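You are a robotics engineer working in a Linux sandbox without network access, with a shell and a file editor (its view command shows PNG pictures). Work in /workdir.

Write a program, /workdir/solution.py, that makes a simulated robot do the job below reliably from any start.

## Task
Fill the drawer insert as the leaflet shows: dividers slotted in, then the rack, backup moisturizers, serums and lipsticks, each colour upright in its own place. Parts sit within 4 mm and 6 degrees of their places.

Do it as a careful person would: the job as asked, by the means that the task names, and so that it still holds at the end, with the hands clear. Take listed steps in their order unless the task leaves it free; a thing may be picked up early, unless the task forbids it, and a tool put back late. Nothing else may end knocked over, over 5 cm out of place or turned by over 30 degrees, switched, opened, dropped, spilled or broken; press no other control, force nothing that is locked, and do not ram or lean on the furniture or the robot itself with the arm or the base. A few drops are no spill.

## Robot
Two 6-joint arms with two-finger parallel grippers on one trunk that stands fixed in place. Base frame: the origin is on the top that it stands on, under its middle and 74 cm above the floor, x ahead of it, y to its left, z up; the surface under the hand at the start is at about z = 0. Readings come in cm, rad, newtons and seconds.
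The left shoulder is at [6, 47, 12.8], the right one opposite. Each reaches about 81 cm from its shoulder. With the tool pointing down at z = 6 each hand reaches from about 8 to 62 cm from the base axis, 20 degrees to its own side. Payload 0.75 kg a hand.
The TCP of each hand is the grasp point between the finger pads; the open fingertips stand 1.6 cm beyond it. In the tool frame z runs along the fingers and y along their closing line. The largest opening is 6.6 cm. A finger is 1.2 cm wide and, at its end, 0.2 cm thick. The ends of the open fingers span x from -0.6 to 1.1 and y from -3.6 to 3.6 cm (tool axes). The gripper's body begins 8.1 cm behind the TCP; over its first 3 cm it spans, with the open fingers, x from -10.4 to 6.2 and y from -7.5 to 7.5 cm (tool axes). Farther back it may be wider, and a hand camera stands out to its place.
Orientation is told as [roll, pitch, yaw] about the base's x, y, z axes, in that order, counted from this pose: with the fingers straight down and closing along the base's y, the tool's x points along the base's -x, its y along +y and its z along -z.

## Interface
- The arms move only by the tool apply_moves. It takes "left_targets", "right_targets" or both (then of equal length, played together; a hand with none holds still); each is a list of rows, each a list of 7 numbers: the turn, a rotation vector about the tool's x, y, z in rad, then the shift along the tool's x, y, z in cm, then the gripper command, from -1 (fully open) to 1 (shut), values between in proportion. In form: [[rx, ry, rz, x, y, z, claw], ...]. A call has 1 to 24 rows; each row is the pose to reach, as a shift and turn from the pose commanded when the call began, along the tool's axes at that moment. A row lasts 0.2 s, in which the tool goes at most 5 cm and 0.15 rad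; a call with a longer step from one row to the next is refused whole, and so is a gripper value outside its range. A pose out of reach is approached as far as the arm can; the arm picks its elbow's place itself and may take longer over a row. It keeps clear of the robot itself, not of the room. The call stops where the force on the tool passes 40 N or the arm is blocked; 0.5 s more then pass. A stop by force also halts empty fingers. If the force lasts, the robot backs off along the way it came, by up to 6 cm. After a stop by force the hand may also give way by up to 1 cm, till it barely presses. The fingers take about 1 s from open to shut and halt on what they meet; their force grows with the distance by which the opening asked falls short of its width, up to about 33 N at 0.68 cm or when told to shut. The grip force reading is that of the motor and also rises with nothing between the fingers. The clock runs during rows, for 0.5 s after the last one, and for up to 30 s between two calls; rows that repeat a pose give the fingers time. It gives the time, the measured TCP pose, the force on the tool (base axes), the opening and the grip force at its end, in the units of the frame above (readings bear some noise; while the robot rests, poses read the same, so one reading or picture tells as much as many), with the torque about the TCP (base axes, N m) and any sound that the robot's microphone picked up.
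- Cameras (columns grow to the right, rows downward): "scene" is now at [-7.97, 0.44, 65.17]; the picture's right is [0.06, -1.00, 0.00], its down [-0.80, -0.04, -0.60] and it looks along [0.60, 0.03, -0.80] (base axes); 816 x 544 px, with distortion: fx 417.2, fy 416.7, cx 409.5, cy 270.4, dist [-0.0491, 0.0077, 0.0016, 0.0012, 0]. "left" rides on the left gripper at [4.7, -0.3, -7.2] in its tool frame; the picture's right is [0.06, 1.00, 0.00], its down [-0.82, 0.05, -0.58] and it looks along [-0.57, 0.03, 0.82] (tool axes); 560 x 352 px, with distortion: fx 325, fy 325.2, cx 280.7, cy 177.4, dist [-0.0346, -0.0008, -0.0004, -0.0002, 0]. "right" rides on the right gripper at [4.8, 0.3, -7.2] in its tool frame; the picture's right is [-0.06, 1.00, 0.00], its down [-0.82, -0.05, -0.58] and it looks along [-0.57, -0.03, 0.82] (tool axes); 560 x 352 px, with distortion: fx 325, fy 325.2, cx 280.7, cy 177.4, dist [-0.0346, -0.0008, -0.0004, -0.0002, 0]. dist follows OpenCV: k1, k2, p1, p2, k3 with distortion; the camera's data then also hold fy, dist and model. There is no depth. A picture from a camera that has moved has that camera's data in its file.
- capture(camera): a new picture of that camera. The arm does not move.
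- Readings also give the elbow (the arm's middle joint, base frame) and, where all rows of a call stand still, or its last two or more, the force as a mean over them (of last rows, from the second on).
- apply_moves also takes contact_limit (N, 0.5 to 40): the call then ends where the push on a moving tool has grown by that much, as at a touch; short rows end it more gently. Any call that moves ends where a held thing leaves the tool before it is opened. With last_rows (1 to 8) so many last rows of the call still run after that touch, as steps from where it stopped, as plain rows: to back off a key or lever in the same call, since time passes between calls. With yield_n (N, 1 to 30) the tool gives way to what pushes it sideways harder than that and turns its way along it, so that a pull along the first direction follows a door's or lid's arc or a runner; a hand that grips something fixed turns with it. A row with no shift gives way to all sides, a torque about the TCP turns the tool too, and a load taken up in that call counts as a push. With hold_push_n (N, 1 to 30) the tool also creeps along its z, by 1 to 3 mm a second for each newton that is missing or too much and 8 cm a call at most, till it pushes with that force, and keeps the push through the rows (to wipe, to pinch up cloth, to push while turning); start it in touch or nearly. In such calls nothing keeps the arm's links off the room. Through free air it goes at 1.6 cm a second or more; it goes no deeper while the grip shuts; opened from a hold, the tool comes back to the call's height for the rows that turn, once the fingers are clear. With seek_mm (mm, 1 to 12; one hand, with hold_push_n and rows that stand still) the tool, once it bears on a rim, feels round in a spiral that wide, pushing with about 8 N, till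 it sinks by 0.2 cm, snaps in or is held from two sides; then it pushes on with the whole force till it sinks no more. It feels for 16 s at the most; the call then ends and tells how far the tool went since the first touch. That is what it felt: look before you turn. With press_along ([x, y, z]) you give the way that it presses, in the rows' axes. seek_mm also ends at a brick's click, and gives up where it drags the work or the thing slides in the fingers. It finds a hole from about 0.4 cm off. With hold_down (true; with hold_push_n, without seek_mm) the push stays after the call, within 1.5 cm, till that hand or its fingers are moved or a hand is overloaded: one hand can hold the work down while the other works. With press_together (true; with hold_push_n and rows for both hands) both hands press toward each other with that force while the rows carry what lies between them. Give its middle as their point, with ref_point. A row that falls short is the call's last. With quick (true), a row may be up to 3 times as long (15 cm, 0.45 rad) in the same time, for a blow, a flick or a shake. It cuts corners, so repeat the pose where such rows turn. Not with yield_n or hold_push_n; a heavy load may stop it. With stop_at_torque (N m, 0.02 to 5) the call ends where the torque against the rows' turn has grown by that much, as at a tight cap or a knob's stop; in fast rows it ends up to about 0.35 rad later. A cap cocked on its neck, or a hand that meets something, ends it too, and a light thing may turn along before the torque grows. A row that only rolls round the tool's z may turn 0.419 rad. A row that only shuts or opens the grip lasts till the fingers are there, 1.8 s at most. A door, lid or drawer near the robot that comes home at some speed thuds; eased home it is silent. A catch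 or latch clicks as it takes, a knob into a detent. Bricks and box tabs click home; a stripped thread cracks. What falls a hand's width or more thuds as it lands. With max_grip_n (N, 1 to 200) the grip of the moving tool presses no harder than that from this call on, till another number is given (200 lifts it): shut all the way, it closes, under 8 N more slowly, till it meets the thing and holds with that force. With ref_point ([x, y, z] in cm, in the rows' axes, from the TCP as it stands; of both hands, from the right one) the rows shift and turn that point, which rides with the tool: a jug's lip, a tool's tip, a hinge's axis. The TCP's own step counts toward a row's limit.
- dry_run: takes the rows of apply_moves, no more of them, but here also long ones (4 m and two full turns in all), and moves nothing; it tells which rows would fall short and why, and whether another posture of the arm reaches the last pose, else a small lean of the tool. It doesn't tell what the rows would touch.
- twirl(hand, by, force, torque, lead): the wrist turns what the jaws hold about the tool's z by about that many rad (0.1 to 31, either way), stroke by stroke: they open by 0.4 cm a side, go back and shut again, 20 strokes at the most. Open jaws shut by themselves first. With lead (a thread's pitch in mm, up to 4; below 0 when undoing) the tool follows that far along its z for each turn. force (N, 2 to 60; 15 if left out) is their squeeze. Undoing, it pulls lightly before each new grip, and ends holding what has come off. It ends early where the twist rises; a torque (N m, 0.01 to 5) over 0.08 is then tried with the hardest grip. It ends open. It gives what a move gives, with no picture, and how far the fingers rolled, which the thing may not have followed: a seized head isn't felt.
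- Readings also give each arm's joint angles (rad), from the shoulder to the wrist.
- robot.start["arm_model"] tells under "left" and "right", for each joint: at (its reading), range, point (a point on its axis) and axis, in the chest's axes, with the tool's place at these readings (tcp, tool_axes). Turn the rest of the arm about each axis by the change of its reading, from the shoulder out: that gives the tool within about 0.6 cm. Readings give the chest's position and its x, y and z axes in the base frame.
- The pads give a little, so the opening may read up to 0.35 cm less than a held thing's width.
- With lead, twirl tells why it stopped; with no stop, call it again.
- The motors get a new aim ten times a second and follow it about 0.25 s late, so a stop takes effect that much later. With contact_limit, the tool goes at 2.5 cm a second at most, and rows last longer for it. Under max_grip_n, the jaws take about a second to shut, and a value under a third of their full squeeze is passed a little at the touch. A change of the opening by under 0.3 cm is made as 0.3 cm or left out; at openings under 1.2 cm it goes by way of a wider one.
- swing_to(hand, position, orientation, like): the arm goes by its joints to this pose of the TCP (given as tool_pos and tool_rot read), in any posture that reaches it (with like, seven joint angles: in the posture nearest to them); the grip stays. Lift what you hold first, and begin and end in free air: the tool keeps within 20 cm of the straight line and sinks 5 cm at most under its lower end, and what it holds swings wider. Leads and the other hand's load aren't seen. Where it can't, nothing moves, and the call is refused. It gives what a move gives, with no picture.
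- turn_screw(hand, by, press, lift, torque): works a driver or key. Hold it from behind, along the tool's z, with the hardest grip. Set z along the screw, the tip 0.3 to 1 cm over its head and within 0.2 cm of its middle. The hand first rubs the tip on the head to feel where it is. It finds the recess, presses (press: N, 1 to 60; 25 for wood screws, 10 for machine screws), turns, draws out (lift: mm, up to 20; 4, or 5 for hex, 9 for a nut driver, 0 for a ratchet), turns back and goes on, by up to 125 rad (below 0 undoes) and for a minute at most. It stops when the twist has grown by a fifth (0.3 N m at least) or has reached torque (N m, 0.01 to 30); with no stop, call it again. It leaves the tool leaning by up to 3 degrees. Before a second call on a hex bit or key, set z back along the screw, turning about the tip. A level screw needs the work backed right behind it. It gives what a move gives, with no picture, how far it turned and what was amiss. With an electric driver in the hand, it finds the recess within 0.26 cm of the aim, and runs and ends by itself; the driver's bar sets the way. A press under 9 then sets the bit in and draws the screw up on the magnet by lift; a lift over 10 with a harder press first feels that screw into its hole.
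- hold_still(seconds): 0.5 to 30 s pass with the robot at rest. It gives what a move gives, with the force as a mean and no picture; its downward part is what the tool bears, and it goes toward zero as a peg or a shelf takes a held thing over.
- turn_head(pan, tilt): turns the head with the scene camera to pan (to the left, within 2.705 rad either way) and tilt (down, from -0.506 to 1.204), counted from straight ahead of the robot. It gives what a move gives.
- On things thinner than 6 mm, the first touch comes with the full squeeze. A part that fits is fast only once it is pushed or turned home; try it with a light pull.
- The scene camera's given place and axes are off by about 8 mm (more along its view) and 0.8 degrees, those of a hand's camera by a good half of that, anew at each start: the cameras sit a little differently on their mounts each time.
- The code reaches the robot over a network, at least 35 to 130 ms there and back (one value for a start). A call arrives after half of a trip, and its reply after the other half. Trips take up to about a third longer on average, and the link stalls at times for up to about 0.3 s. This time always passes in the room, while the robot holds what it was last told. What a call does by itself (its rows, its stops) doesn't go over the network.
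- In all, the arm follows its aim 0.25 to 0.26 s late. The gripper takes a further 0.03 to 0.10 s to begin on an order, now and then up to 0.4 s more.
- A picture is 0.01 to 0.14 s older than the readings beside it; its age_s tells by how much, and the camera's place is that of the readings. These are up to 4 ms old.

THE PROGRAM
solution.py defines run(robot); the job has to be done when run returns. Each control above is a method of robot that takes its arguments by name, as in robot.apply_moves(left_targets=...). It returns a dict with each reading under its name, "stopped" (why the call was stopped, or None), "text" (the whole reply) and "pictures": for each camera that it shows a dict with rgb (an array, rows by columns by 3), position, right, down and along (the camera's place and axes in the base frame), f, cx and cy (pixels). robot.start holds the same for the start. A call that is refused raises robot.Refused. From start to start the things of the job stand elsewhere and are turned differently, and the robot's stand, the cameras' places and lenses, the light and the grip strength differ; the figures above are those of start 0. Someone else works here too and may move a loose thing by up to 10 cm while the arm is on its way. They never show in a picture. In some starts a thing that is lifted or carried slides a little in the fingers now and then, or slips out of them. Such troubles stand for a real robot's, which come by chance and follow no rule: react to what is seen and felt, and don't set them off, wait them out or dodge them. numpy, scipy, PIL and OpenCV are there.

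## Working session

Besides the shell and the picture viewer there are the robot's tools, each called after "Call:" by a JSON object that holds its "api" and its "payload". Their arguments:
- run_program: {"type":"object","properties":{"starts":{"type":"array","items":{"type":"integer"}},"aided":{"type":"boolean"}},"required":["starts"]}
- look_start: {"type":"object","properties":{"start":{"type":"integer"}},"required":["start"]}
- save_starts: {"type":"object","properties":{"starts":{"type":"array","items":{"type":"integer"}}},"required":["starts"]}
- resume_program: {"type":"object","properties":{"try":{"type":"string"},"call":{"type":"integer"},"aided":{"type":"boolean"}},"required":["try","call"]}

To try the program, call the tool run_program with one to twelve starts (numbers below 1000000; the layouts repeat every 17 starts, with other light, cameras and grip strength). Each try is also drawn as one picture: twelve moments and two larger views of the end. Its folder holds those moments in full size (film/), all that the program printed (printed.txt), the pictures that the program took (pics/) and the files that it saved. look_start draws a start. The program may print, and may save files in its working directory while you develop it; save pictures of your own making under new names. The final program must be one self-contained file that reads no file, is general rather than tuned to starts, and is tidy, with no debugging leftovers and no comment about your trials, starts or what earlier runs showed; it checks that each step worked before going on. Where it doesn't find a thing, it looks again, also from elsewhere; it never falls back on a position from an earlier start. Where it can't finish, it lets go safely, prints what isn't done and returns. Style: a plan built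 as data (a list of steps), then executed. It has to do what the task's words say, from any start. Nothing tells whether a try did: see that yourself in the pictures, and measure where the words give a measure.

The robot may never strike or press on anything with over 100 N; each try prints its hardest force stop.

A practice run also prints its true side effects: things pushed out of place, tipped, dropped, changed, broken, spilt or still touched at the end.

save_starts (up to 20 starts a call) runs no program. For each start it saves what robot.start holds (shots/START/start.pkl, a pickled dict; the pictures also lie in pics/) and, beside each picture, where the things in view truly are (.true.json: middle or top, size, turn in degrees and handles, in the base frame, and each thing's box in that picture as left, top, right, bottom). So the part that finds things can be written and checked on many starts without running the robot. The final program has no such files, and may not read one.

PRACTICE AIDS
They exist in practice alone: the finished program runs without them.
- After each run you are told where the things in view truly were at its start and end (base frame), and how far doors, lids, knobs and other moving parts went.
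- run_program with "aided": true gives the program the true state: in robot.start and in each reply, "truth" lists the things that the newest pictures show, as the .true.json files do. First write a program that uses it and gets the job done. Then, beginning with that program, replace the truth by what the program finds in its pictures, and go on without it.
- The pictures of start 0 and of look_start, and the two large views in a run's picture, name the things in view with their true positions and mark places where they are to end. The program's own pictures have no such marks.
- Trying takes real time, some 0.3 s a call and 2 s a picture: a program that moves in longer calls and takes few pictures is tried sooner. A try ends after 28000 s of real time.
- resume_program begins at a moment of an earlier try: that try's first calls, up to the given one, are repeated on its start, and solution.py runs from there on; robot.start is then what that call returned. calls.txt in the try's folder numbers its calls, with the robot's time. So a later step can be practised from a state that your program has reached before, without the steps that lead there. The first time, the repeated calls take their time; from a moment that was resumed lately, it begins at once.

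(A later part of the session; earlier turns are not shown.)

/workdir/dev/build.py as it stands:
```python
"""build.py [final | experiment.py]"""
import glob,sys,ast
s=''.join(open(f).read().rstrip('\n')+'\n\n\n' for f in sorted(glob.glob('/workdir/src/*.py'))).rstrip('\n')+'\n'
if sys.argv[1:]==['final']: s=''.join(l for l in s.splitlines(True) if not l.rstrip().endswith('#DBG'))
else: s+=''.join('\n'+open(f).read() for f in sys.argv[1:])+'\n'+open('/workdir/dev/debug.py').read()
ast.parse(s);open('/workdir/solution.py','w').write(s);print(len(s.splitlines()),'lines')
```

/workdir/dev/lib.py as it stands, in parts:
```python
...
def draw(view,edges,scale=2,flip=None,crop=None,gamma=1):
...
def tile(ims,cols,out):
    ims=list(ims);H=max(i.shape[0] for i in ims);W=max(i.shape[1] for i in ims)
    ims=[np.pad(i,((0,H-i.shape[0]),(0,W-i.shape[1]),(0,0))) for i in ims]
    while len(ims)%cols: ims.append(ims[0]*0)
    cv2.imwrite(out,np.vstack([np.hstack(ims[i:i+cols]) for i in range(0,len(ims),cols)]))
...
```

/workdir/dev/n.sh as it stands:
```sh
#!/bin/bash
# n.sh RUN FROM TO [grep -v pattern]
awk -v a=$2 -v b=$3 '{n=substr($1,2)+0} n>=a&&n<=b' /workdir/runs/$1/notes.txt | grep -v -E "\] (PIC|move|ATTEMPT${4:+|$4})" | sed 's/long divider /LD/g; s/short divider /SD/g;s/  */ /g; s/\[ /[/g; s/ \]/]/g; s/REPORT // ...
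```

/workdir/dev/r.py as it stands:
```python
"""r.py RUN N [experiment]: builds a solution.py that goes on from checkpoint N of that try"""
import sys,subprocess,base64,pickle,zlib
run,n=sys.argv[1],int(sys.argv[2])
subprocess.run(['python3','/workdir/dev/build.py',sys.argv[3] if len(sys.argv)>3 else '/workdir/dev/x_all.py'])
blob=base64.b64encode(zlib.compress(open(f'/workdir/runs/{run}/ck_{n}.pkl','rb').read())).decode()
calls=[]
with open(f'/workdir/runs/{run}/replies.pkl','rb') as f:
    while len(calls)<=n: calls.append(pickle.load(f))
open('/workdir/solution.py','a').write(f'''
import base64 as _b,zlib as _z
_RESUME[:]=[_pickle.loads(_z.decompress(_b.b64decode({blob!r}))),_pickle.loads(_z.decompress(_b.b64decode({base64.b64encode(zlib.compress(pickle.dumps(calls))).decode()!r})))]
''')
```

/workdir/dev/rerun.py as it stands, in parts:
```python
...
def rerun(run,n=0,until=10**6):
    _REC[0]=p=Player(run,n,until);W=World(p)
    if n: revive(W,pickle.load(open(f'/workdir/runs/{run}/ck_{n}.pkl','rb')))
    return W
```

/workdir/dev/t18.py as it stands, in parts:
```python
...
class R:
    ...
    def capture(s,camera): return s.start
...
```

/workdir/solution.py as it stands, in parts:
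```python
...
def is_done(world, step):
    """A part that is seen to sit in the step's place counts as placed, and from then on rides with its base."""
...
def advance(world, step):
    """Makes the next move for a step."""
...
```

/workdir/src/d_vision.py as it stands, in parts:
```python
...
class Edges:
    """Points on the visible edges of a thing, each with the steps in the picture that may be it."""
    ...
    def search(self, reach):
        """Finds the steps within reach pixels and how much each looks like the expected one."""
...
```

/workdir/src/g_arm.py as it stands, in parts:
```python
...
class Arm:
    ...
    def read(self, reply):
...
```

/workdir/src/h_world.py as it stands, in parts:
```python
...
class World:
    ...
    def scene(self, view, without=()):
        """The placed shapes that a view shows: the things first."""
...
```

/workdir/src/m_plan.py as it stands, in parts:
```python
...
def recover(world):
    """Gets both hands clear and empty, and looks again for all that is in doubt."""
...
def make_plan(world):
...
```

```bash
cd /workdir; cat src/b_models.py
```

```text
# ----------------------------------------------------------------------------
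# What the things look like
# ----------------------------------------------------------------------------


def tones(rgb):
    """Log brightness, yellowness and redness: their differences don't depend on the light."""
    r, g, b = np.moveaxis(np.log(np.asarray(rgb, np.float32) + 12), -1, 0)
    return np.stack([(r + g + b) / 3, (r + g) / 2 - b, r - g], -1)


# The three tones of each material next to the grey mat, and how far they stray.
COLOURS = {
    'unknown': ((0.1, 0.05, 0.03), (0.8, 0.3, 0.25)),
    'table': ((0.35, 0.19, 0.14), (0.18, 0.05, 0.04)),
    'mat': ((0.03, 0.0, 0.0), (0.2, 0.035, 0.025)),
    'wood': ((0.33, 0.31, 0.15), (0.15, 0.05, 0.03)),
    'groove': ((-0.3, 0.4, 0.18), (0.4, 0.12, 0.06)),
    'label': ((-0.25, -0.07, -0.16), (0.2, 0.08, 0.07)),
    'divider': ((0.6, -0.04, -0.02), (0.2, 0.05, 0.03)),
    'holder': ((-0.2, 0.26, 0.15), (0.25, 0.07, 0.05)),
    'rack': ((0.58, -0.01, -0.005), (0.17, 0.04, 0.03)),
    'hole': ((-0.1, 0.01, 0.0), (0.45, 0.06, 0.04)),
    'robot': ((-0.7, -0.06, -0.03), (0.35, 0.07, 0.04)),
    'stand': ((-0.4, -0.15, -0.07), (0.45, 0.13, 0.07)),
    'gold': ((0.2, 0.3, 0.1), (0.3, 0.2, 0.2)),
    'steel': ((0.2, 0.04, 0.02), (0.3, 0.1, 0.07)),
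    'rubber': ((0.7, -0.04, -0.02), (0.18, 0.05, 0.04)),
    'white jar': ((0.68, -0.04, -0.02), (0.2, 0.04, 0.03)),
    'blue jar': ((-0.12, -0.58, -0.41), (0.22, 0.16, 0.13)),
    'pink jar': ((0.42, 0.02, 0.27), (0.2, 0.05, 0.06)),
    'green jar': ((-0.02, 0.06, -0.41), (0.22, 0.07, 0.11)),
    'brown serum': ((-0.25, 0.42, 0.34), (0.22, 0.14, 0.09)),
    'black serum': ((-0.42, -0.03, 0.0), (0.26, 0.045, 0.03)),
    'yellow serum': ((0.1, 0.92, 0.17), (0.22, 0.22, 0.06)),
    'teal serum': ((0.05, -0.3, -0.5), (0.24, 0.13, 0.2)),
    'red lipstick': ((-0.1, 0.37, 0.78), (0.22, 0.12, 0.22)),
    'pink lipstick': ((0.4, -0.01, 0.41), (0.22, 0.07, 0.11)),
    'orange lipstick': ((0.1, 0.75, 0.52), (0.22, 0.2, 0.09)),
    'purple lipstick': ((-0.1, -0.42, 0.31), (0.24, 0.13, 0.1)),
    'black lipstick': ((-0.45, -0.02, 0.0), (0.27, 0.06, 0.04)),
}
MATERIAL = {name: k for k, name in enumerate(COLOURS)}
TONES = np.array([c for c, _ in COLOURS.values()])
TONE_SPREADS = np.array([s for _, s in COLOURS.values()])
TONE_NOISE = np.array([0.025, 0.03, 0.025])
SIDE_SHADE = 0.3
DROP_SHADE = 0.15


def block(material, x, y, z, x_end=None, y_end=None):
    """A box from its ranges. It tapers where other ranges are given for the end of its z range."""
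    ends = [(z[0], x, y), (z[1], x_end or x, y_end or y)]
    ends.sort(key=lambda end: end[0])
    corners = [[[(a, b, level) for b in sorted(ys)] for a in sorted(xs)] for level, xs, ys in ends]
    return np.array(corners, float), MATERIAL[material]


def cone(material, z, radius, end_radius=None, x=0.0, y=0.0):
    """A cylinder or cone along z."""
    return np.array([x, y, z[0], z[1], radius, end_radius or radius], float), MATERIAL[material]


class Shape:
    """A solid made of blocks and cones."""

    GRAIN = 0.12

    def __init__(self, *solids):
        blocks, cones = ([s for s in solids if s[0].ndim == n] for n in (4, 1))
        self.corners = np.array([s[0] for s in blocks]).reshape(-1, 2, 2, 2, 3)
        self.cones = np.array([s[0] for s in cones]).reshape(-1, 6)
        self.block_materials, self.cone_materials = (np.array([s[1] for s in group], int) for group in (blocks, cones))
        self.planes = np.array([self._faces(c) for c in self.corners]).reshape(-1, 6, 4)
        points = list(self.corners.reshape(-1, 3))
        for x, y, z0, z1, r0, r1 in self.cones:
            points += [(x - r0, y - r0, z0), (x + r0, y + r0, z0), (x - r1, y - r1, z1), (x + r1, y + r1, z1)]
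        self.low, self.high = np.min(points, 0), np.max(points, 0)
        self.middle, self.radius = (self.low + self.high) / 2, norm(self.high - self.low) / 2
        self._fixed, self._skins = None, {}

    @staticmethod
    def _faces(corners):
        planes = []
        for axis in range(3):
            for side in (0, 1):
                face = np.take(corners, side, axis)
                normal = unit(np.cross(face[1, 1] - face[0, 0], face[1, 0] - face[0, 1]))
                normal *= np.sign(normal @ (face.mean((0, 1)) - corners.mean((0, 1, 2))))
                planes.append(np.r_[normal, normal @ face[0, 0]])
        return planes

    def _line(self, a, b):
        count = max(1, int(round(norm(b - a) / self.GRAIN)))
        t = (np.arange(count)[:, None] + 0.5) / count
        return a + t * (b - a), np.tile((b - a) / count, (count, 1))

    def _sharp_edges(self):
        for corners in self.corners:
            for axis in range(3):
                for a, b in zip(*np.moveaxis(corners, axis, 0).reshape(2, 4, 3)):
                    if norm(b - a) > 0.25:
                        yield self._line(a, b)
        for x, y, z, r in dict.fromkeys((x, y, z, r) for x, y, *zr in self.cones for z, r in zip(zr[:2], zr[2:])):
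            count = max(6, int(2 * np.pi * r / self.GRAIN))
            a = np.arange(count) * 2 * np.pi / count
            yield (np.c_[x + r * np.cos(a), y + r * np.sin(a), z + 0 * a],
                   np.c_[-np.sin(a), np.cos(a), 0 * a] * 2 * np.pi * r / count)

    def outline(self, eye):
        """Points on all edges and on the flanks as seen from eye, and the step along each."""
        if self._fixed is None:
            self._fixed = tuple(np.concatenate(x) for x in zip(*self._sharp_edges()))
        parts = [self._fixed]
        for x, y, z0, z1, r0, r1 in self.cones:
            level = (r0 + (r1 - r0) * (eye[2] - z0) / (z1 - z0)) / max(np.hypot(eye[0] - x, eye[1] - y), 1e-6)
            if abs(level) < 1 and z1 - z0 > 0.1:
                for a in heading(eye - [x, y, 0]) + np.array([1, -1]) * np.arccos(level):
                    out = np.array([np.cos(a), np.sin(a), 0])
                    parts.append(self._line([x, y, z0] + out * (r0 + 0.004), [x, y, z1] + out * (r1 + 0.004)))
        return tuple(np.concatenate(x) for x in zip(*parts))

    def skin(self, spacing):
        """Points all over the surface."""
        if spacing not in self._skins:
            self._skins[spacing] = self._cover(spacing)
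        return self._skins[spacing]

    def _cover(self, spacing):
        def steps(length):
            return np.linspace(0, 1, int(np.ceil(length / spacing)) + 1)

        points = []
        for corners in self.corners:
            grid = corners
            for axis in range(3):
                a, b = np.moveaxis(grid, axis, 0)
                t = steps(np.linalg.norm(b - a, axis=-1).max())[:, None, None, None]
                grid = np.moveaxis(a + t * (b - a), 0, axis)
            outside = np.ones(grid.shape[:3], bool)
            outside[1:-1, 1:-1, 1:-1] = False
            points.append(grid[outside])
        for x, y, z0, z1, r0, r1 in self.cones:
            rings = [(z0 + t * (z1 - z0), r0 + t * (r1 - r0)) for t in steps(z1 - z0)]
            rings += [(z, t * r) for z, r in ((z0, r0), (z1, r1)) for t in steps(r)[:-1]]
            for z, r in rings:
                a = steps(2 * np.pi * r) * 2 * np.pi
                points.append(np.c_[x + r * np.cos(a), y + r * np.sin(a), z + 0 * a])
        return np.concatenate(points)

    def filling(self, count, random):
        """Points spread through the solids, half of them on their tops, and their materials."""
        points, volumes = [], []
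        for corners in self.corners:
            grid = np.repeat(corners[None], count, 0)
            for most in (2, 1, 1):
                share = np.minimum(random.random((count,) + (1,) * (grid.ndim - 2)) * most, 1)
                grid = grid[:, 0] + share * (grid[:, 1] - grid[:, 0])
            points.append(grid)
            volumes.append(np.prod(np.ptp(corners.reshape(-1, 3), axis=0)))
        for x, y, z0, z1, r0, r1 in self.cones:
            share, a = np.minimum(random.random(count) * 2, 1), random.random(count) * 2 * np.pi
            r = (r0 + share * (r1 - r0)) * np.sqrt(random.random(count))
            points.append(np.c_[x + r * np.cos(a), y + r * np.sin(a), z0 + share * (z1 - z0)])
            volumes.append(np.pi * r0 * r1 * (z1 - z0))
        solid = np.searchsorted(np.cumsum(volumes) / np.sum(volumes), np.arange(1, count + 1) * 0.618034 % 1)
        return np.array(points)[solid, np.arange(count)], np.r_[self.block_materials, self.cone_materials][solid]

    def _hit_blocks(self, origin, rays):
        normals = self.planes[..., :3]
        closing = (rays @ normals.reshape(-1, 3).T).reshape(len(rays), -1, 6)
        closing[np.abs(closing) < 1e-9] = 1e-9
        t = (self.planes[..., 3] - normals @ origin) / closing
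        entries = np.where(closing < 0, t, -np.inf)
        enter, leave = entries.max(2), np.where(closing > 0, t, np.inf).min(2)
        enter = np.where((enter <= leave) & (enter > 0), enter, np.inf)
        rows, first = np.arange(len(rays)), enter.argmin(1)
        return enter[rows, first], self.block_materials[first], normals[first, entries[rows, first].argmax(1)]

    def _hit_cones(self, origin, rays):
        cx, cy, z0, z1, r0, r1 = self.cones.T
        slope = (r1 - r0) / (z1 - z0)
        ox, oy, r = origin[0] - cx, origin[1] - cy, r0 + slope * (origin[2] - z0)
        dx, dy, dz = (rays[:, k, None] for k in range(3))
        dz = np.where(np.abs(dz) < 1e-9, 1e-9, dz)
        a = dx * dx + dy * dy - (slope * dz) ** 2
        a = np.where(np.abs(a) < 1e-12, 1e-12, a)
        b = ox * dx + oy * dy - r * slope * dz
        disc = b * b - a * (ox * ox + oy * oy - r * r)
        side = (-b - np.sqrt(np.maximum(disc, 0))) / a
        z = origin[2] + side * dz
        side = np.where((disc > 0) & (side > 0) & (z >= z0) & (z <= z1), side, np.inf)
        cap = (np.where(dz < 0, z1, z0) - origin[2]) / dz
        inside = (ox + cap * dx) ** 2 + (oy + cap * dy) ** 2 <= np.where(dz < 0, r1, r0) ** 2
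        cap = np.where(inside & (cap > 0), cap, np.inf)
        enter = np.minimum(side, cap)
        rows, first = np.arange(len(rays)), enter.argmin(1)
        depth = enter[rows, first]
        at = origin + rays * np.where(np.isfinite(depth), depth, 0)[:, None]
        outward = unit(np.c_[unit(at[:, :2] - self.cones[first, :2]), -slope[first]])
        on_cap = cap[rows, first] < side[rows, first]
        return depth, self.cone_materials[first], np.where(on_cap[:, None], UP * -np.sign(dz), outward)

    def hits(self, origin, rays):
        """Distance, material and surface normal where the rays meet the blocks, and the cones."""
        if len(self.corners):
            yield self._hit_blocks(origin, rays)
        if len(self.cones):
            yield self._hit_cones(origin, rays)


Placed = namedtuple('Placed', 'shape T')


def cast(scene, origin, rays):
    """What the rays meet first in a list of placed shapes: distance, material, normal and index."""
    n = len(rays)
    depth, material = np.full(n, np.inf), np.full(n, MATERIAL['unknown'])
    normal, owner = np.tile(UP, (n, 1)), np.full(n, -1)
    for index, (shape, T) in enumerate(scene):
        R = T[:3, :3]
        to_middle = apply(T, shape.middle) - origin
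        near = np.flatnonzero(to_middle @ to_middle - (rays @ to_middle) ** 2 < shape.radius ** 2)
        if len(near):
            for t, kind, facing in shape.hits((origin - T[:3, 3]) @ R, rays[near] @ R):
                closer = t < depth[near]
                at = near[closer]
                depth[at], material[at], normal[at], owner[at] = t[closer], kind[closer], facing[closer] @ R.T, index
    return depth, material, normal, owner
```

```bash
cd /workdir; cat > dev/relays.py <<'E'
"""relays.py RUNS: each placing of a short divider, with where it went"""
import sys,re,glob
for d in sorted(x for a in sys.argv[1:] for x in glob.glob(f'/workdir/runs/{a}')):
    moves={};cur=None;out=[]
    for l in open(d+'/notes.txt'):
        m=re.search(r'MOVE (short divider \d) ([\d.]+) \(\'(\w+)\', array\(\[(.*?)\]\), array\(\[(.*?)\]',l)
        if m: moves[m[1]]=(m[3],[round(float(x),1) for x in m[4].split(',')],[round(float(x),1) for x in m[5].split(',')])
        m=re.search(r'\[(\d+)\] GRIPPED (.*?) ([\d.]+) \[',l)
        if m:
            cur=m[2] if m[2].startswith('short') else None
            if cur: out.append(f'\n  {m[1]} {cur[-1]} {moves.get(cur)}:')
        m=re.search(r'REPORT (left|down) (.*?) off seat \[(.*?)\] \[(.*?)\]',l)
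        if m and m[2]==cur:
            p=[float(x) for x in m[3].split()];r=[float(x) for x in m[4].split()]
            if p[2]<3.5 and len(out[-1])<130: out[-1]+=f' {m[1][0]}{p[2]:.2f}/{r[1]:.0f}'
        if 'AGAIN' in l and cur: out[-1]+='!'
    print(d[14:],''.join(out))
E
python3 dev/relays.py "016_*" "019_*"
```

```text
016_start51 
  193 1 ('right', [-3.1, 0.0, 2.5], [22.0, -5.2, 0.8]): d0.29/0 d0.16/-0 l0.15/-0
  233 1 ('left', [-2.1, 0.0, 2.5], [42.9, 12.4, 1.8]): d2.13/-2 d0.03/-0 l0.02/-0
  273 2 ('right', [-3.1, 0.0, 2.5], [22.1, -5.1, 0.8]): d0.23/0 d0.19/-0 l0.16/0
  315 2 ('left', [-2.1, 0.0, 2.5], [42.9, 5.3, 1.8]): d2.19/-1 d0.02/0 l0.01/-0
  354 3 ('right', [-3.1, 0.0, 2.5], [42.7, -1.9, 1.8]): d2.46/-1! d2.67/-1! d2.39/-1 d1.42/-0 d1.40/0! d2.62/-1! d2.10/-0 d0.05/0
016_start52 
  164 1 ('right', [1.7, 0.0, 2.4], [21.3, -5.3, 0.8]): d0.15/0 d0.13/-0 l0.14/0
  207 1 ('left', [-2.1, 0.0, 2.5], [42.1, 12.3, 1.9]): d2.18/-1 d0.22/-0 l0.07/0
  248 2 ('right', [1.6, 0.0, 2.3], [21.3, -5.2, 0.8]): d0.25/-0 d0.17/0 l0.12/-0
  293 2 ('left', [-2.1, 0.0, 2.5], [42.2, 5.0, 1.9]): d2.03/0 d0.06/0 l0.05/0
  332 3 ('right', [-2.4, 0.0, 2.5], [42.1, -2.1, 1.9]): d2.09/-2 d0.09/-0 l0.03/0
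016_start59 
  146 3 ('right', [1.7, 0.0, 2.4], [21.2, -5.2, 0.8]): d0.21/-0 d0.18/0 l0.18/0
  189 3 ('left', [-2.1, 0.0, 2.5], [42.0, 12.4, 1.8]): d2.18/-1 d0.07/0 l0.01/0
  225 1 ('right', [1.6, 0.0, 2.3], [21.2, -5.1, 0.9]): d0.19/-0 d0.08/-0 l0.09/-0
  266 1 ('left', [-2.1, 0.0, 2.5], [42.0, 5.3, 1.8]): d1.78/2 d0.04/0 l0.06/-0
  306 2 ('right', [-2.4, 0.0, 2.5], [41.9, -2.0, 1.7]): d2.04/-0 d0.10/-0 l0.04/0
016_start61 
  147 2 ('right', [1.7, 0.0, 2.4], [21.7, -5.3, 0.8]): d0.24/-0 d0.18/0 l0.18/0
  191 2 ('left', [-2.1, 0.0, 2.5], [42.6, 12.2, 1.8]): d2.14/-1 d0.11/0 l0.06/-0
  228 1 ('right', [1.7, 0.0, 2.4], [21.7, -5.2, 0.8]): d0.36/-0 d0.18/0 l0.16/0
  274 1 ('left', [-2.1, 0.0, 2.5], [42.6, 5.1, 1.8]): d1.98/-0 d0.09/-0 l0.06/-0
  315 3 ('right', [-2.4, 0.0, 2.5], [42.5, -2.1, 1.8]): d2.47/-3! d2.14/-2 d0.01/0 l0.02/0
016_start62 
  175 3 ('right', [1.7, 0.0, 2.4], [21.7, -5.1, 0.7]): d0.27/0 d0.15/-0 l0.14/-0
  219 3 ('left', [-2.1, 0.0, 2.5], [42.1, 11.5, 1.8]): d2.11/-1 d0.16/0 l0.07/-0
  258 1 ('right', [1.6, 0.0, 2.3], [21.7, -5.0, 0.9]): d0.27/-0 d0.16/-0 l0.14/0
  301 1 ('left', [-2.1, 0.0, 2.5], [42.2, 4.4, 1.8]): d1.95/-0 d0.05/0 l0.04/-0
  338 2 ('right', [1.7, 0.0, 2.4], [42.2, -2.9, 1.8]): d2.13/-1 d0.04/0 l0.04/0
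016_start66 
  147 3 ('right', [-2.1, 0.0, 2.7], [21.5, 11.2, 0.8]): d0.40/-0 d0.15/-0 l0.10/-0
  202 3 ('left', [-2.1, 0.0, 2.5], [40.8, 10.1, 1.8]): d2.02/0 d0.03/-0 l0.03/-0
  238 2 ('right', [-2.6, 0.0, 2.4], [40.6, 2.9, 1.8]): d2.66/-1! d2.55/-2! d0.43/0 d0.13/-0 l0.05/-0
  326 2 ('right', [-2.6, 0.0, 2.4], [40.7, 3.1, 1.9]): d2.32/-2! d2.51/-2! d0.24/0 d0.13/-0 l0.14/-0
  404 2 ('left', [-2.1, 0.0, 2.5], [40.8, 3.1, 1.9]): d2.30/-3! d1.78/-1 d0.04/-0 l0.06/-0
  465 1 ('right', [-2.3, 0.0, 2.6], [40.6, -4.2, 2.0]): d1.95/-1 d0.06/0 l0.06/0
019_start53 
  248 2 ('right', [1.7, 0.0, 2.4], [21.1, -5.2, 0.8]): d0.23/0 d0.11/0 l0.13/0
  377 2 ('left', [-2.1, 0.0, 2.5], [41.7, 12.6, 1.8]): d2.06/-1 d0.09/0 l0.07/0
  481 3 ('right', [-2.4, 0.0, 2.5], [21.1, -5.2, 0.9]): d0.34/0 d0.14/-0 l0.12/-0
  565 3 ('left', [-2.1, 0.0, 2.5], [41.8, 5.5, 1.9]): d1.95/-1 d0.08/0 l0.07/0
  607 1 ('right', [-2.4, 0.0, 2.5], [41.8, -1.7, 1.9]): d1.93/-0 d0.07/0 l0.05/0
019_start54 
  267 1 ('right', [1.7, 0.0, 2.4], [21.5, -5.8, 0.8]): d0.27/0 d0.25/0 l0.18/0
  364 1 ('left', [-2.1, 0.0, 2.5], [42.5, 11.6, 1.8]): d2.28/-2! d2.16/-0 d0.04/-0 l0.04/-0
  468 2 ('right', [1.6, 0.0, 2.3], [21.5, -5.7, 0.8]): d0.29/0 d0.28/0 l0.16/0
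  520 2 ('left', [-2.1, 0.0, 2.5], [42.5, 4.4, 1.8]): d1.88/-2 d0.01/-0 l0.02/-0
  561 3 ('right', [-2.4, 0.0, 2.5], [42.3, -2.8, 1.8]): d2.14/-0 d0.07/0 l0.03/0
019_start55 
  256 3 ('right', [1.7, 0.0, 2.4], [21.3, -10.0, 0.9]): d1.13/3! d2.07/1 d0.29/-0 d0.21/-0 l0.15/-0
  401 3 ('left', [-2.1, 0.0, 2.5], [42.0, 7.6, 1.8]):
  835 3 ('left', [2.0, 0.0, 2.6], [45.0, 14.4, 1.7]): d2.05/-21!
019_start56 
  260 1 ('right', [1.7, 0.0, 2.4], [21.6, -5.1, 0.8]): d0.37/0 d0.31/1 d0.37/1! d1.98/-0 d0.42/0 d0.33/1 d0.38/1! d1.90/0 d0.44/1!!!!
019_start57 
  252 3 ('right', [1.7, 0.0, 2.4], [21.7, -5.4, 0.8]): d0.36/-0 d0.15/-0 l0.16/0
  380 3 ('left', [-2.1, 0.0, 2.5], [42.5, 12.2, 1.8]): d2.06/0 d0.07/0 l0.05/0
  473 1 ('right', [1.6, 0.0, 2.3], [21.7, -5.3, 0.8]): d0.17/-0 d0.14/-0 l0.14/-0
  546 1 ('left', [-2.1, 0.0, 2.5], [42.5, 5.0, 1.8]): d2.04/-0 d0.03/0 l0.04/0
  587 2 ('right', [-2.4, 0.0, 2.5], [42.4, -2.1, 1.8]): d2.20/-0 d0.08/-0 l0.02/0
019_start58 
  258 1 ('right', [1.7, 0.0, 2.4], [22.2, -5.2, 0.8]): d0.25/0 d0.18/-0 l0.14/-0
  354 1 ('left', [-2.1, 0.0, 2.5], [43.0, 12.4, 1.8]): d1.95/-0 d0.10/0 l0.09/-0
  444 3 ('right', [1.7, 0.0, 2.4], [22.2, -5.1, 0.8]): d0.25/-0 d0.23/-0 l0.13/-0
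  493 3 ('left', [-2.1, 0.0, 2.5], [43.0, 5.2, 1.9]): d2.11/-0 d0.11/0 l0.08/0
  542 2 ('right', [-2.6, 0.0, 2.4], [42.9, -2.0, 1.9]): d2.62/-0! d2.66/-0! d2.52/-2! d2.54/-2! d2.53/-2! d2.61/-2! d1.08/-1! d2.04/-1
  687 2 ('right', [-3.3, 0.0, 2.4], [43.3, -1.1, 1.8]): d2.42/-4! d2.65/-2! d2.61/-3! d2.49/-4! d2.35/-5! d0.30/0 d0.21/-0 l0.22/-0
  822 2 ('right', [-2.2, 0.0, 2.6], [43.3, -0.7, 1.8]): d2.71/-2! d2.60/-4! d2.57/-4! d2.70/-3! d2.68/-2! d0.33/-0 d0.26/-0 l0.13/0
  958 2 ('right', [-2.2, 0.0, 2.6], [43.2, 0.3, 1.9]): d2.67/-1! d2.40/-2! d2.48/-1! d2.47/-3! d2.02/-1 d0.08/-0 l-0.02/-0
019_start60 
  260 1 ('right', [1.7, 0.0, 2.4], [22.0, -5.5, 0.8]): d0.12/-0 d0.20/-0 l0.14/0
  354 1 ('left', [-2.1, 0.0, 2.5], [42.9, 12.0, 1.8]): d1.89/0 d0.12/0 l0.07/0
  444 3 ('right', [1.6, 0.0, 2.3], [22.0, -5.4, 0.8]): d0.23/-0 d0.12/-0 l0.11/-0
  503 3 ('left', [-2.1, 0.0, 2.5], [42.9, 4.9, 1.8]): d2.29/-0 d0.06/0 l0.05/0
  549 2 ('right', [-2.4, 0.0, 2.5], [42.7, -2.4, 1.8]): d2.14/-0 d0.07/0 l0.07/0
019_start63 
  266 3 ('right', [-2.3, 0.0, 2.6], [22.0, -5.4, 0.8]): d1.05/0! d2.30/0 d0.26/0 d0.21/0 l0.16/0
  413 3 ('left', [-2.1, 0.0, 2.5], [42.5, 13.3, 1.9]): d2.05/-1 d0.19/-0 l0.04/-0
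  512 1 ('right', [1.6, 0.0, 2.3], [22.0, -5.4, 0.8]): d0.35/-0 d0.24/0 l0.18/0
  595 1 ('left', [-2.1, 0.0, 2.5], [42.3, 6.1, 1.8]): d2.06/-0 d0.04/0 l0.04/-0
  640 2 ('right', [-2.4, 0.0, 2.5], [42.0, -1.1, 1.8]): d1.95/-1 d0.09/-0 l0.03/0
019_start64 
  243 1 ('right', [1.7, 0.0, 2.4], [21.5, -5.2, 0.8]): d0.28/0 d0.28/0 l0.17/0
  374 1 ('left', [-2.1, 0.0, 2.5], [42.3, 12.4, 1.8]): d2.72/-1! d2.22/-2 d0.09/-0 l0.07/-0
  488 3 ('right', [1.7, 0.0, 2.4], [21.5, -5.2, 0.8]): d0.30/0 d0.28/0 l0.17/0
  566 3 ('left', [-2.1, 0.0, 2.5], [42.3, 5.2, 1.8]): d2.06/-0 d0.04/-0 l0.04/-0
  608 2 ('right', [-2.4, 0.0, 2.5], [42.2, -2.0, 1.8]): d2.49/-2! d1.89/-0 d1.35/1 d1.33/1! d2.01/-1 d0.04/0 l0.02/0
019_start65 
  272 3 ('right', [1.7, 0.0, 2.4], [21.4, -5.3, 0.8]): d0.36/0 d0.10/0 l0.14/-0
  412 3 ('left', [-2.1, 0.0, 2.5], [42.2, 12.2, 1.8]): d2.15/-1 d0.19/0 l0.06/-0
  513 1 ('right', [1.6, 0.0, 2.3], [21.4, -5.3, 0.9]): d0.19/0 d0.14/0 l0.13/-0
  594 1 ('left', [-2.1, 0.0, 2.5], [42.3, 5.0, 1.8]): d2.04/0 d0.06/-0 l0.04/-0
  640 2 ('right', [-2.4, 0.0, 2.5], [42.2, -2.2, 1.9]): d1.72/-0 d0.04/-0 l-0.04/0
019_start67 
  262 3 ('right', [1.7, 0.0, 2.4], [21.6, -5.1, 0.9]): d0.27/-0 d0.20/0 l0.16/0
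  398 3 ('left', [-2.1, 0.0, 2.5], [42.3, 12.7, 1.8]): d2.04/-2 d0.09/-0 l0.06/0
  501 2 ('right', [1.6, 0.0, 2.3], [21.6, -5.0, 0.8]): d0.27/-0 d0.21/0 l0.17/0
  576 2 ('left', [-2.1, 0.0, 2.5], [42.4, 5.6, 1.8]): d1.93/-1 d0.20/0 l0.06/0
  614 1 ('right', [-2.4, 0.0, 2.5], [42.3, -1.6, 1.8]): d1.92/-0 d-0.00/0 l0.01/0
019_start83 
  262 2 ('right', [1.7, 0.0, 2.4], [21.4, -10.0, 0.8]): d0.35/-0 d0.51/-4 d0.49/-3! d2.02/2 d0.61/-3! d2.27/-0 d0.47/-3! d2.06/-1!!!
```

View /workdir/runs/019_start83/film.png

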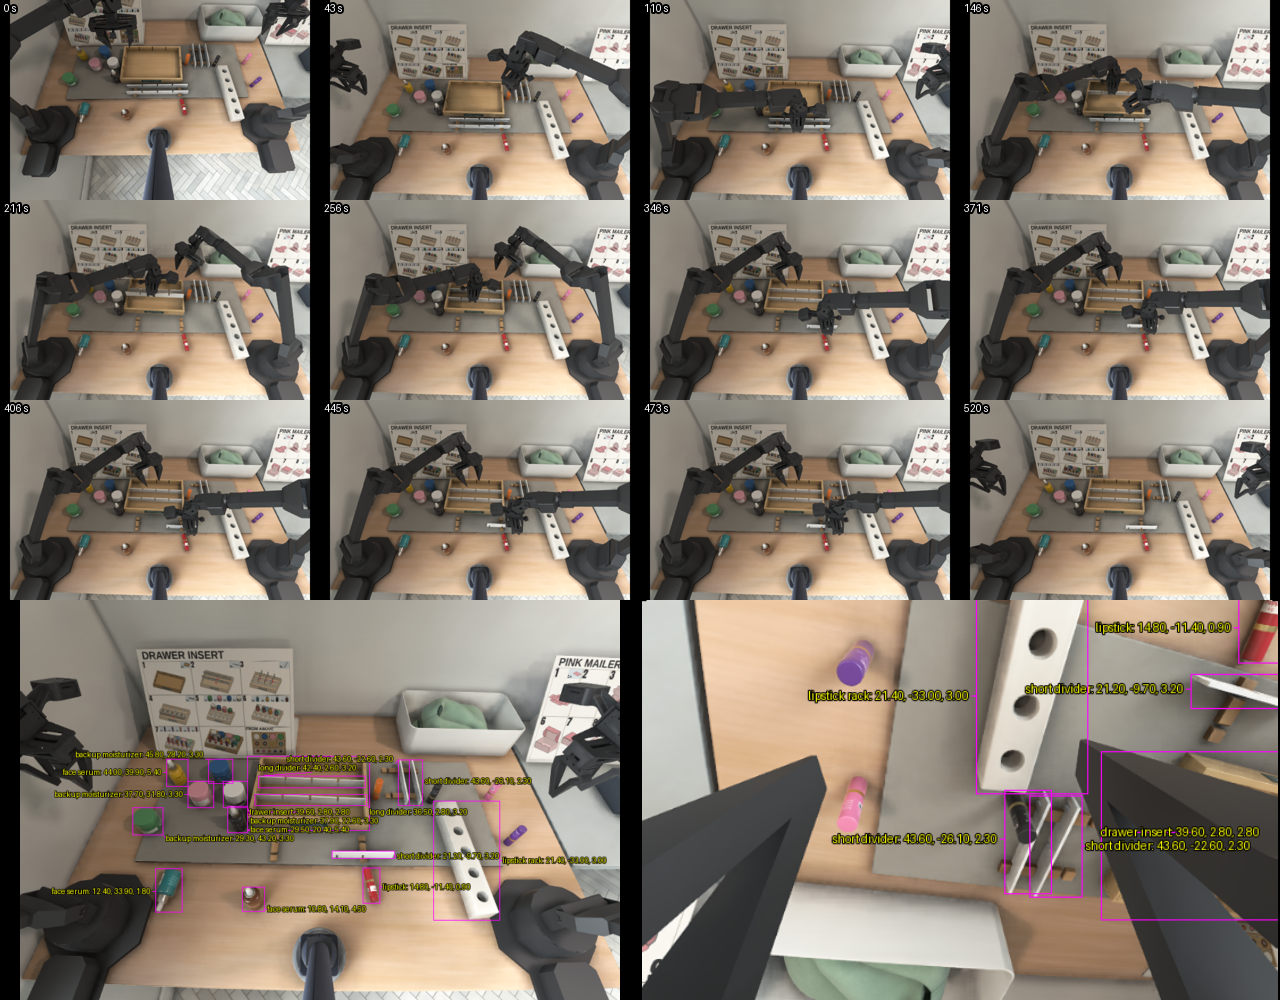

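```bash
cd /workdir; export OMP_NUM_THREADS=1; head -5 runs/019_start83/calls.txt; sed -n 155,160p runs/019_start83/calls.txt | cut -c1-150; cat dev/x_all.py; cat > dev/x_one.py <<'E'
def carry_out(world, plan):
    step=next(s for s in plan if not is_done(world,s))
    try: advance(world,step)
    except Trouble as t: print(t)
def leave(world): pass
E
python3 dev/r.py 019_start83 157 /workdir/dev/x_one.py; grep -n "^run\b\|^def run\|^_run" solution.py
```

```text
1 1.3 s turn_head
2 2.4 s hold_still
3 2.5 s capture
4 5.4 s apply_moves
5 7.4 s apply_moves
155 263.1 s capture
156 263.2 s capture
157 263.3 s capture
158 266.9 s apply_moves
159 267.1 s dry_run
160 267.2 s dry_run
_survey=survey
def survey(world):
    if _RESUME: revive(world,_RESUME[0])
    else: _survey(world);print('missing',[t.name for t in world.things.values() if not t.found])
_carry_out=carry_out
def carry_out(world,plan):
    for step in plan: is_done(world,step)
    _carry_out(world,plan)
2619 lines
2542:def run(robot):
2616:_run=run
2617:def run(robot):
```

```bash
cd /workdir; export OMP_NUM_THREADS=1; sed -i "s#subprocess.run(\['python3','/workdir/dev/build.py',.*#subprocess.run(['python3','/workdir/dev/build.py',*sys.argv[3:],'/workdir/dev/x_all.py'])#" dev/r.py; python3 dev/r.py 019_start83 157 /workdir/dev/x_one.py
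```

```text
2628 lines
```

Call:
{"api": "resume_program", "payload": {"try": "019_start83", "call": 157, "aided": true}}

```text
start 83: the program ran to its end; ended at 349 s after 130 calls; force stops 0; side effects: none; picture: runs/020_start83/film.png
truly, at the start (base frame, cm): drawer insert middle [38.0, 3.1, 2.8], turned -91.0 degrees; long divider middle [25.2, 0.4, 2.3], turned -90.0 degrees; long divider middle [21.8, 0.4, 2.3], turned -90.0 degrees; short divider middle [43.6, -19.1, 2.3], turned 0.0 degrees; short divider middle [43.6, -22.6, 2.3], turned 0.0 degrees; short divider middle [43.6, -26.1, 2.3], turned 0.0 degrees; backup moisturizer middle [37.9, 22.6, 3.3], turned -117.0 degrees; backup moisturizer middle [45.8, 28.2, 3.3], turned 130.0 degrees; backup moisturizer middle [37.7, 31.8, 3.3], turned -81.0 degrees; backup moisturizer middle [29.3, 43.2, 3.3], turned -119.0 degrees; face serum middle [10.8, 14.1, 4.5], turned -72.0 degrees; face serum middle [29.5, 20.4, 5.4], turned -83.0 degrees; face serum middle [44.0, 39.9, 5.4], turned -27.0 degrees; face serum middle [12.4, 33.9, 1.8], turned 84.0 degrees; lipstick rack middle [21.4, -33.0, 3.0], turned -176.0 degrees; lipstick middle [14.8, -11.4, 0.9], turned 99.0 degrees
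truly, at the end (base frame, cm): drawer insert middle [39.6, 2.8, 2.8], turned -92.0 degrees; long divider middle [36.5, 2.8, 3.2], turned -92.0 degrees; long divider middle [42.4, 2.6, 3.2], turned -92.0 degrees; short divider middle [21.8, -10.0, 2.3], turned -90.0 degrees; short divider middle [43.6, -22.6, 2.3], turned 0.0 degrees; short divider middle [43.6, -26.1, 2.3], turned 0.0 degrees; backup moisturizer middle [37.9, 22.6, 3.3], turned -117.0 degrees; backup moisturizer middle [45.8, 28.2, 3.3], turned 130.0 degrees; backup moisturizer middle [37.7, 31.8, 3.3], turned -81.0 degrees; backup moisturizer middle [29.3, 43.2, 3.3], turned -119.0 degrees; face serum middle [10.8, 14.1, 4.5], turned -72.0 degrees; face serum middle [29.5, 20.4, 5.4], turned -83.0 degrees; face serum middle [44.0, 39.9, 5.4], turned -27.0 degrees; face serum middle [12.4, 33.9, 1.8], turned 84.0 degrees; lipstick rack middle [21.4, -33.0, 3.0], turned -176.0 degrees; lipstick middle [14.8, -11.4, 0.9], turned 99.0 degrees
Not done: short divider, short divider, short divider, rack, green jar, pink jar, blue jar, white jar, teal serum, yellow serum, black serum, brown serum, red lipstick, pink lipstick, orange lipstick, purple lipstick, black lipstick
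```

```bash
cd /workdir; ls runs | tail -3; bash dev/n.sh 020_start83 240 420 'SETTLE|DRY' | head -60
```

```text
019_start67
019_start83
020_start83
[248] MOVE SD3 11.451 ('right', array([1.602, . , 2.314]), array([21.413, -9.975, .848]))
[253] WATCH SD2 .73(250)/.85(50) all .76 moved 5.266
[253] WATCH SD2 .77(235)/.79(46) all .76 moved 5.232
[253] hover SD2 b-t [-.01 .06 -.02] true [43.6, -19.1, 2.3] .0 0 insert [39.6, 2.8, 2.8] -92.0
[257] WATCH SD2 .64(344)/.84(35) all .72 moved 3.528
[257] WATCH SD2 .78(139)/.81(32) all .75 moved 3.276
[257] hover SD2 b-t [. .05 -.03] true [43.6, -19.1, 2.3] .0 0 insert [39.6, 2.8, 2.8] -92.0
[258] REACHED [.02 -.039 -.03 -.004 .002 -.003]
[259] GRIPPED SD2 .32 [.004 -.031 -.091 -.002 -. -.003]
[263] POST now .396 .035
[263] POST [.205 .226 .236 .246 .275 .296 .358]
[268] WATCH SD2 .77(320)/.46(90)/.72(31) all .71 moved 4.783
[268] WATCH SD2 .78(317)/.46(94)/.72(31) all .72 moved 4.589
[268] above SD2 off [.39 .06 2.15] [.4 -1.4 -.] b-t [-.02 .15 .14] true [21.8, -10.6, 4.2] -90.0 1 insert [39.6, 2.8, 2.8] -92.0
[273] WATCH SD2 .76(321)/.44(89)/.75(31) all .71 moved 3.892
[273] WATCH SD2 .76(318)/.45(91)/.71(32) all .71 moved 3.35
[273] above SD2 off [-. .03 1.46] [-.3 -. -.1] b-t [-.04 .12 .15] true [21.8, -10.2, 3.5] -90.0 1 insert [39.6, 2.8, 2.8] -92.0
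[274] DOWN [.028 -.034 -.008 .001 -.003 .002] [-1.7 -2.3 6.2]
[277] WATCH SD2 .73(324)/.51(82)/.71(32) all .70 moved 2.597
[277] WATCH SD2 .76(321)/.50(81)/.68(31) all .71 moved 2.638
[277] down SD2 off [.04 .1 .25] [. -.4 .1] b-t [-.03 .09 .14] true [21.8, -10.2, 2.3] -90.0 0 insert [39.6, 2.8, 2.8] -92.0
[278] DOWN [.113 .15 .281 .008 -.005 .] [1.4 5. 10.6]
[281] WATCH SD2 .73(326)/.57(83)/.72(31) all .70 moved 2.912
[281] WATCH SD2 .72(327)/.57(83)/.72(31) all .70 moved 2.911
[281] down SD2 off [-.14 .07 .18] [-.7 -. -.1] b-t [-.02 .08 .06] true [21.8, -10.0, 2.3] -90.0 0 insert [39.6, 2.8, 2.8] -92.0
[287] WATCH SD2 .81(292)/.61(92)/.70(32) all .73 moved 3.662
[287] WATCH SD2 .82(296)/.60(94)/.70(32) all .73 moved 3.157
[287] left SD2 off [-.11 .06 .15] [.2 -.2 -.2] b-t [-.03 .07 .03] true [21.8, -10.0, 2.3] -90.0 0 insert [39.6, 2.8, 2.8] -92.0
[287] CHECKPOINT end cpu 26.209
```

```bash
cd /workdir; cat > dev/peek.py <<'E'
def run(robot):
    for c in ('scene','left','right'):
        r=robot.capture(camera=c)
    r=robot.capture(camera='scene')
    t=r['truth']; t=t['things'] if isinstance(t,dict) else t
    for x in t:
        if 'divider' in x['name'] or 'insert' in x['name']: print(x['name'],x['centre'],x['yaw'],x['tilt'])
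E
cp dev/peek.py solution.py
```

```text
(no output)
```

Call:
{"api": "resume_program", "payload": {"try": "019_start83", "call": 318, "aided": true}}

```text
start 83: the program ran to its end; ended at 406 s after 4 calls; force stops 0; side effects: divider short is still touched; picture: runs/021_start83/film.png
truly, at the start (base frame, cm): drawer insert middle [38.0, 3.1, 2.8], turned -91.0 degrees; long divider middle [25.2, 0.4, 2.3], turned -90.0 degrees; long divider middle [21.8, 0.4, 2.3], turned -90.0 degrees; short divider middle [43.6, -19.1, 2.3], turned 0.0 degrees; short divider middle [43.6, -22.6, 2.3], turned 0.0 degrees; short divider middle [43.6, -26.1, 2.3], turned 0.0 degrees; backup moisturizer middle [37.9, 22.6, 3.3], turned -117.0 degrees; backup moisturizer middle [45.8, 28.2, 3.3], turned 130.0 degrees; backup moisturizer middle [37.7, 31.8, 3.3], turned -81.0 degrees; backup moisturizer middle [29.3, 43.2, 3.3], turned -119.0 degrees; face serum middle [10.8, 14.1, 4.5], turned -72.0 degrees; face serum middle [29.5, 20.4, 5.4], turned -83.0 degrees; face serum middle [44.0, 39.9, 5.4], turned -27.0 degrees; face serum middle [12.4, 33.9, 1.8], turned 84.0 degrees; lipstick rack middle [21.4, -33.0, 3.0], turned -176.0 degrees; lipstick middle [14.8, -11.4, 0.9], turned 99.0 degrees
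truly, at the end (base frame, cm): drawer insert middle [39.6, 2.8, 2.8], turned -92.0 degrees; long divider middle [36.5, 2.8, 3.2], turned -92.0 degrees; long divider middle [42.4, 2.6, 3.2], turned -92.0 degrees; short divider middle [21.8, -9.9, 2.3], turned -91.0 degrees; short divider middle [43.6, -22.6, 2.3], turned 0.0 degrees; short divider middle [43.6, -26.1, 2.3], turned 0.0 degrees; backup moisturizer middle [37.9, 22.6, 3.3], turned -117.0 degrees; backup moisturizer middle [45.8, 28.2, 3.3], turned 130.0 degrees; backup moisturizer middle [37.7, 31.8, 3.3], turned -81.0 degrees; backup moisturizer middle [29.3, 43.2, 3.3], turned -119.0 degrees; face serum middle [10.8, 14.1, 4.5], turned -72.0 degrees; face serum middle [29.5, 20.4, 5.4], turned -83.0 degrees; face serum middle [44.0, 39.9, 5.4], turned -27.0 degrees; face serum middle [12.4, 33.9, 1.8], turned 84.0 degrees; lipstick rack middle [21.4, -33.0, 3.0], turned -176.0 degrees; lipstick middle [14.8, -11.4, 0.9], turned 99.0 degrees
drawer insert [39.6, 2.8, 2.8] -92.0 0
long divider [36.5, 2.8, 3.2] -92.0 0
long divider [42.4, 2.6, 3.2] -92.0 0
short divider [21.8, -9.9, 2.3] -91.0 0
short divider [43.6, -22.6, 2.3] 0.0 0
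short divider [43.6, -26.1, 2.3] 0.0 0
```

```bash
cd /workdir; ls runs/021_start83/pics | tail; python3 - <<'E'
import cv2,glob,numpy as np
fs=sorted(glob.glob('runs/021_start83/pics/*.png'))
l=[f for f in fs if f.endswith('left.png')][-1];r=[f for f in fs if f.endswith('right.png')][-1];s=[f for f in fs if f.endswith('scene.png')][-1]
a=[cv2.resize(cv2.imread(f)[::-1,::-1],None,fx=1.5,fy=1.5,interpolation=cv2.INTER_CUBIC) for f in (l,r)]
b=cv2.resize(cv2.imread(s)[270:400,380:660],None,fx=3,fy=3,interpolation=cv2.INTER_CUBIC)
b=np.pad(b,((0,0),(0,840),(0,0)))
cv2.imwrite('v/a.png',np.vstack([np.hstack(a),b]))
E
```

```text
356_scene.json
356_scene.png
357_scene.json
357_scene.png
358_left.json
358_left.png
359_right.json
359_right.png
360_scene.json
360_scene.png
```

View /workdir/v/a.png

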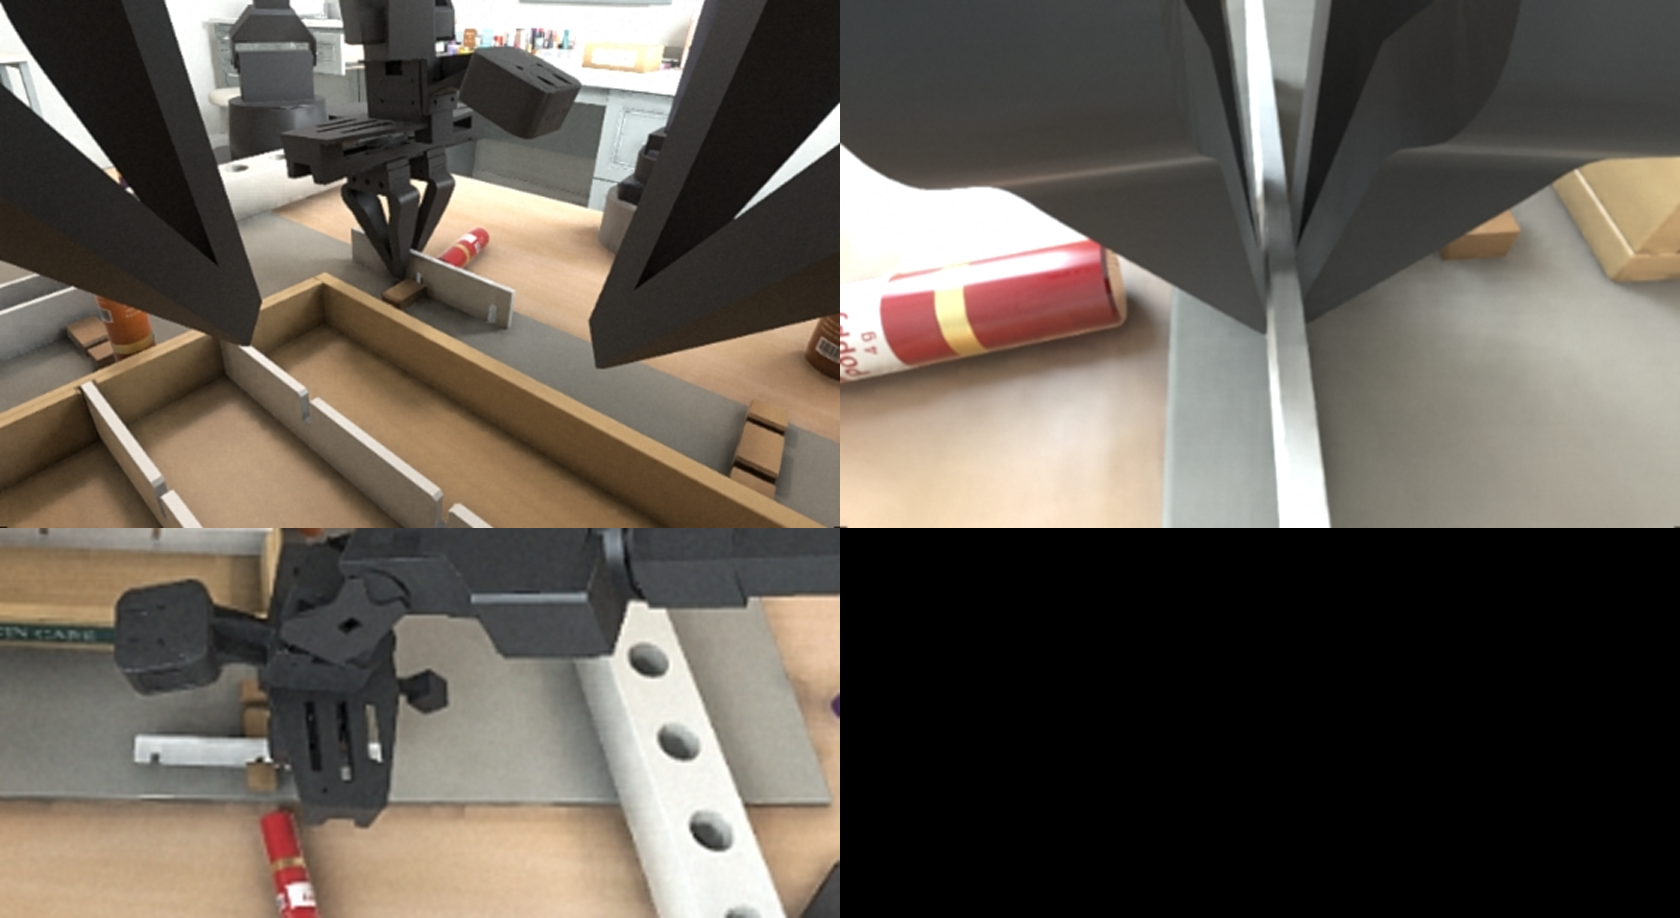

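```bash
cd /workdir; export OMP_NUM_THREADS=1; ls runs/021_start83/pics | grep png | wc -l; ls runs/021_start83/pics | grep png | head -5; ln -sfn /workdir/runs/021_start83/pics runs/019_start83/pics; cat > dev/t43.py <<'E'
exec(open('/workdir/dev/rerun.py').read())
W=rerun('019_start83',157,until=291)
plan=make_plan(W)
for s in plan: is_done(W,s)
V=[]
_w=World.weigh
def weigh(self,views,thing,others,guesses):
    r=_w(self,views,thing,others,guesses)
    if _REC[0].n in (283,287):
        fit=[Edges(v,t,self.scene(v),3.0) for v in views for t in dict.fromkeys([thing,*others])]
        fit=[e for e in fit if len(e)]
        for e in fit: e.search(4)
        crops=[(150,80,430,256),(140,80,420,256),(400,280,680,456)]
        V.extend(draw(v,fit,2.2,crop=c) for v,c in zip(views,crops))
        print([t.name for t in others])
    return r
World.weigh=weigh
try:
    recover(W);advance(W,plan[2])
except End as e: print(e)
tile(V[:6],3,'v/a.png')
E
rm v/a.png; python3 dev/t43.py 2>&1 | grep -v DRY | tail -32
```

```text
5
356_scene.png
357_scene.png
358_left.png
359_right.png
360_scene.png
[254] ASTRAY green jar 0.0 86
[254] ASTRAY short divider 1 0.0 57
[254] ASTRAY short divider 2 0.0 80
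[254] ASTRAY short divider 3 0.0 68
[254] ASTRAY brown serum 0.0 79
[254] ASTRAY black serum 0.0 67
[254] ASTRAY yellow serum 0.0 60
[254] ASTRAY teal serum 0.0 73
[254] ASTRAY red lipstick 0.0 54
[254] ASTRAY pink lipstick 0.0 43
[254] ASTRAY orange lipstick 0.0 39
[254] ASTRAY purple lipstick 0.0 47
[254] ASTRAY black lipstick 0.0 42
Traceback (most recent call last):
  File "/workdir/dev/t43.py", line 19, in <module>
    recover(W);advance(W,plan[2])
               ~~~~~~~^^^^^^^^^^^
  File "/workdir/src/m_plan.py", line 118, in advance
    transfer(world, thing, move)
    ~~~~~~~~^^^^^^^^^^^^^^^^^^^^
  File "/workdir/src/l_b_skills.py", line 196, in transfer
    pick(world, move, thing)
    ~~~~^^^^^^^^^^^^^^^^^^^^
  File "/workdir/src/l_b_skills.py", line 46, in pick
    check_before_grasp(world, arm, thing, STIRRED)
    ~~~~~~~~~~~~~~~~~~^^^^^^^^^^^^^^^^^^^^^^^^^^^^
  File "/workdir/src/l_b_skills.py", line 31, in check_before_grasp
    world.review(views[1:])
    ~~~~~~~~~~~~^^^^^^^^^^^
  File "/workdir/src/h_world.py", line 145, in review
    raise Trouble('not in sight where it was: ' + ', '.join(t.name for t in self.things.values() if t.doubted))
Trouble: not in sight where it was: insert, rack, white jar, blue jar, pink jar, green jar, short divider 1, short divider 2, short divider 3, brown serum, black serum, yellow serum, teal serum, red lipstick, pink lipstick, orange lipstick, purple lipstick, black lipstick
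```

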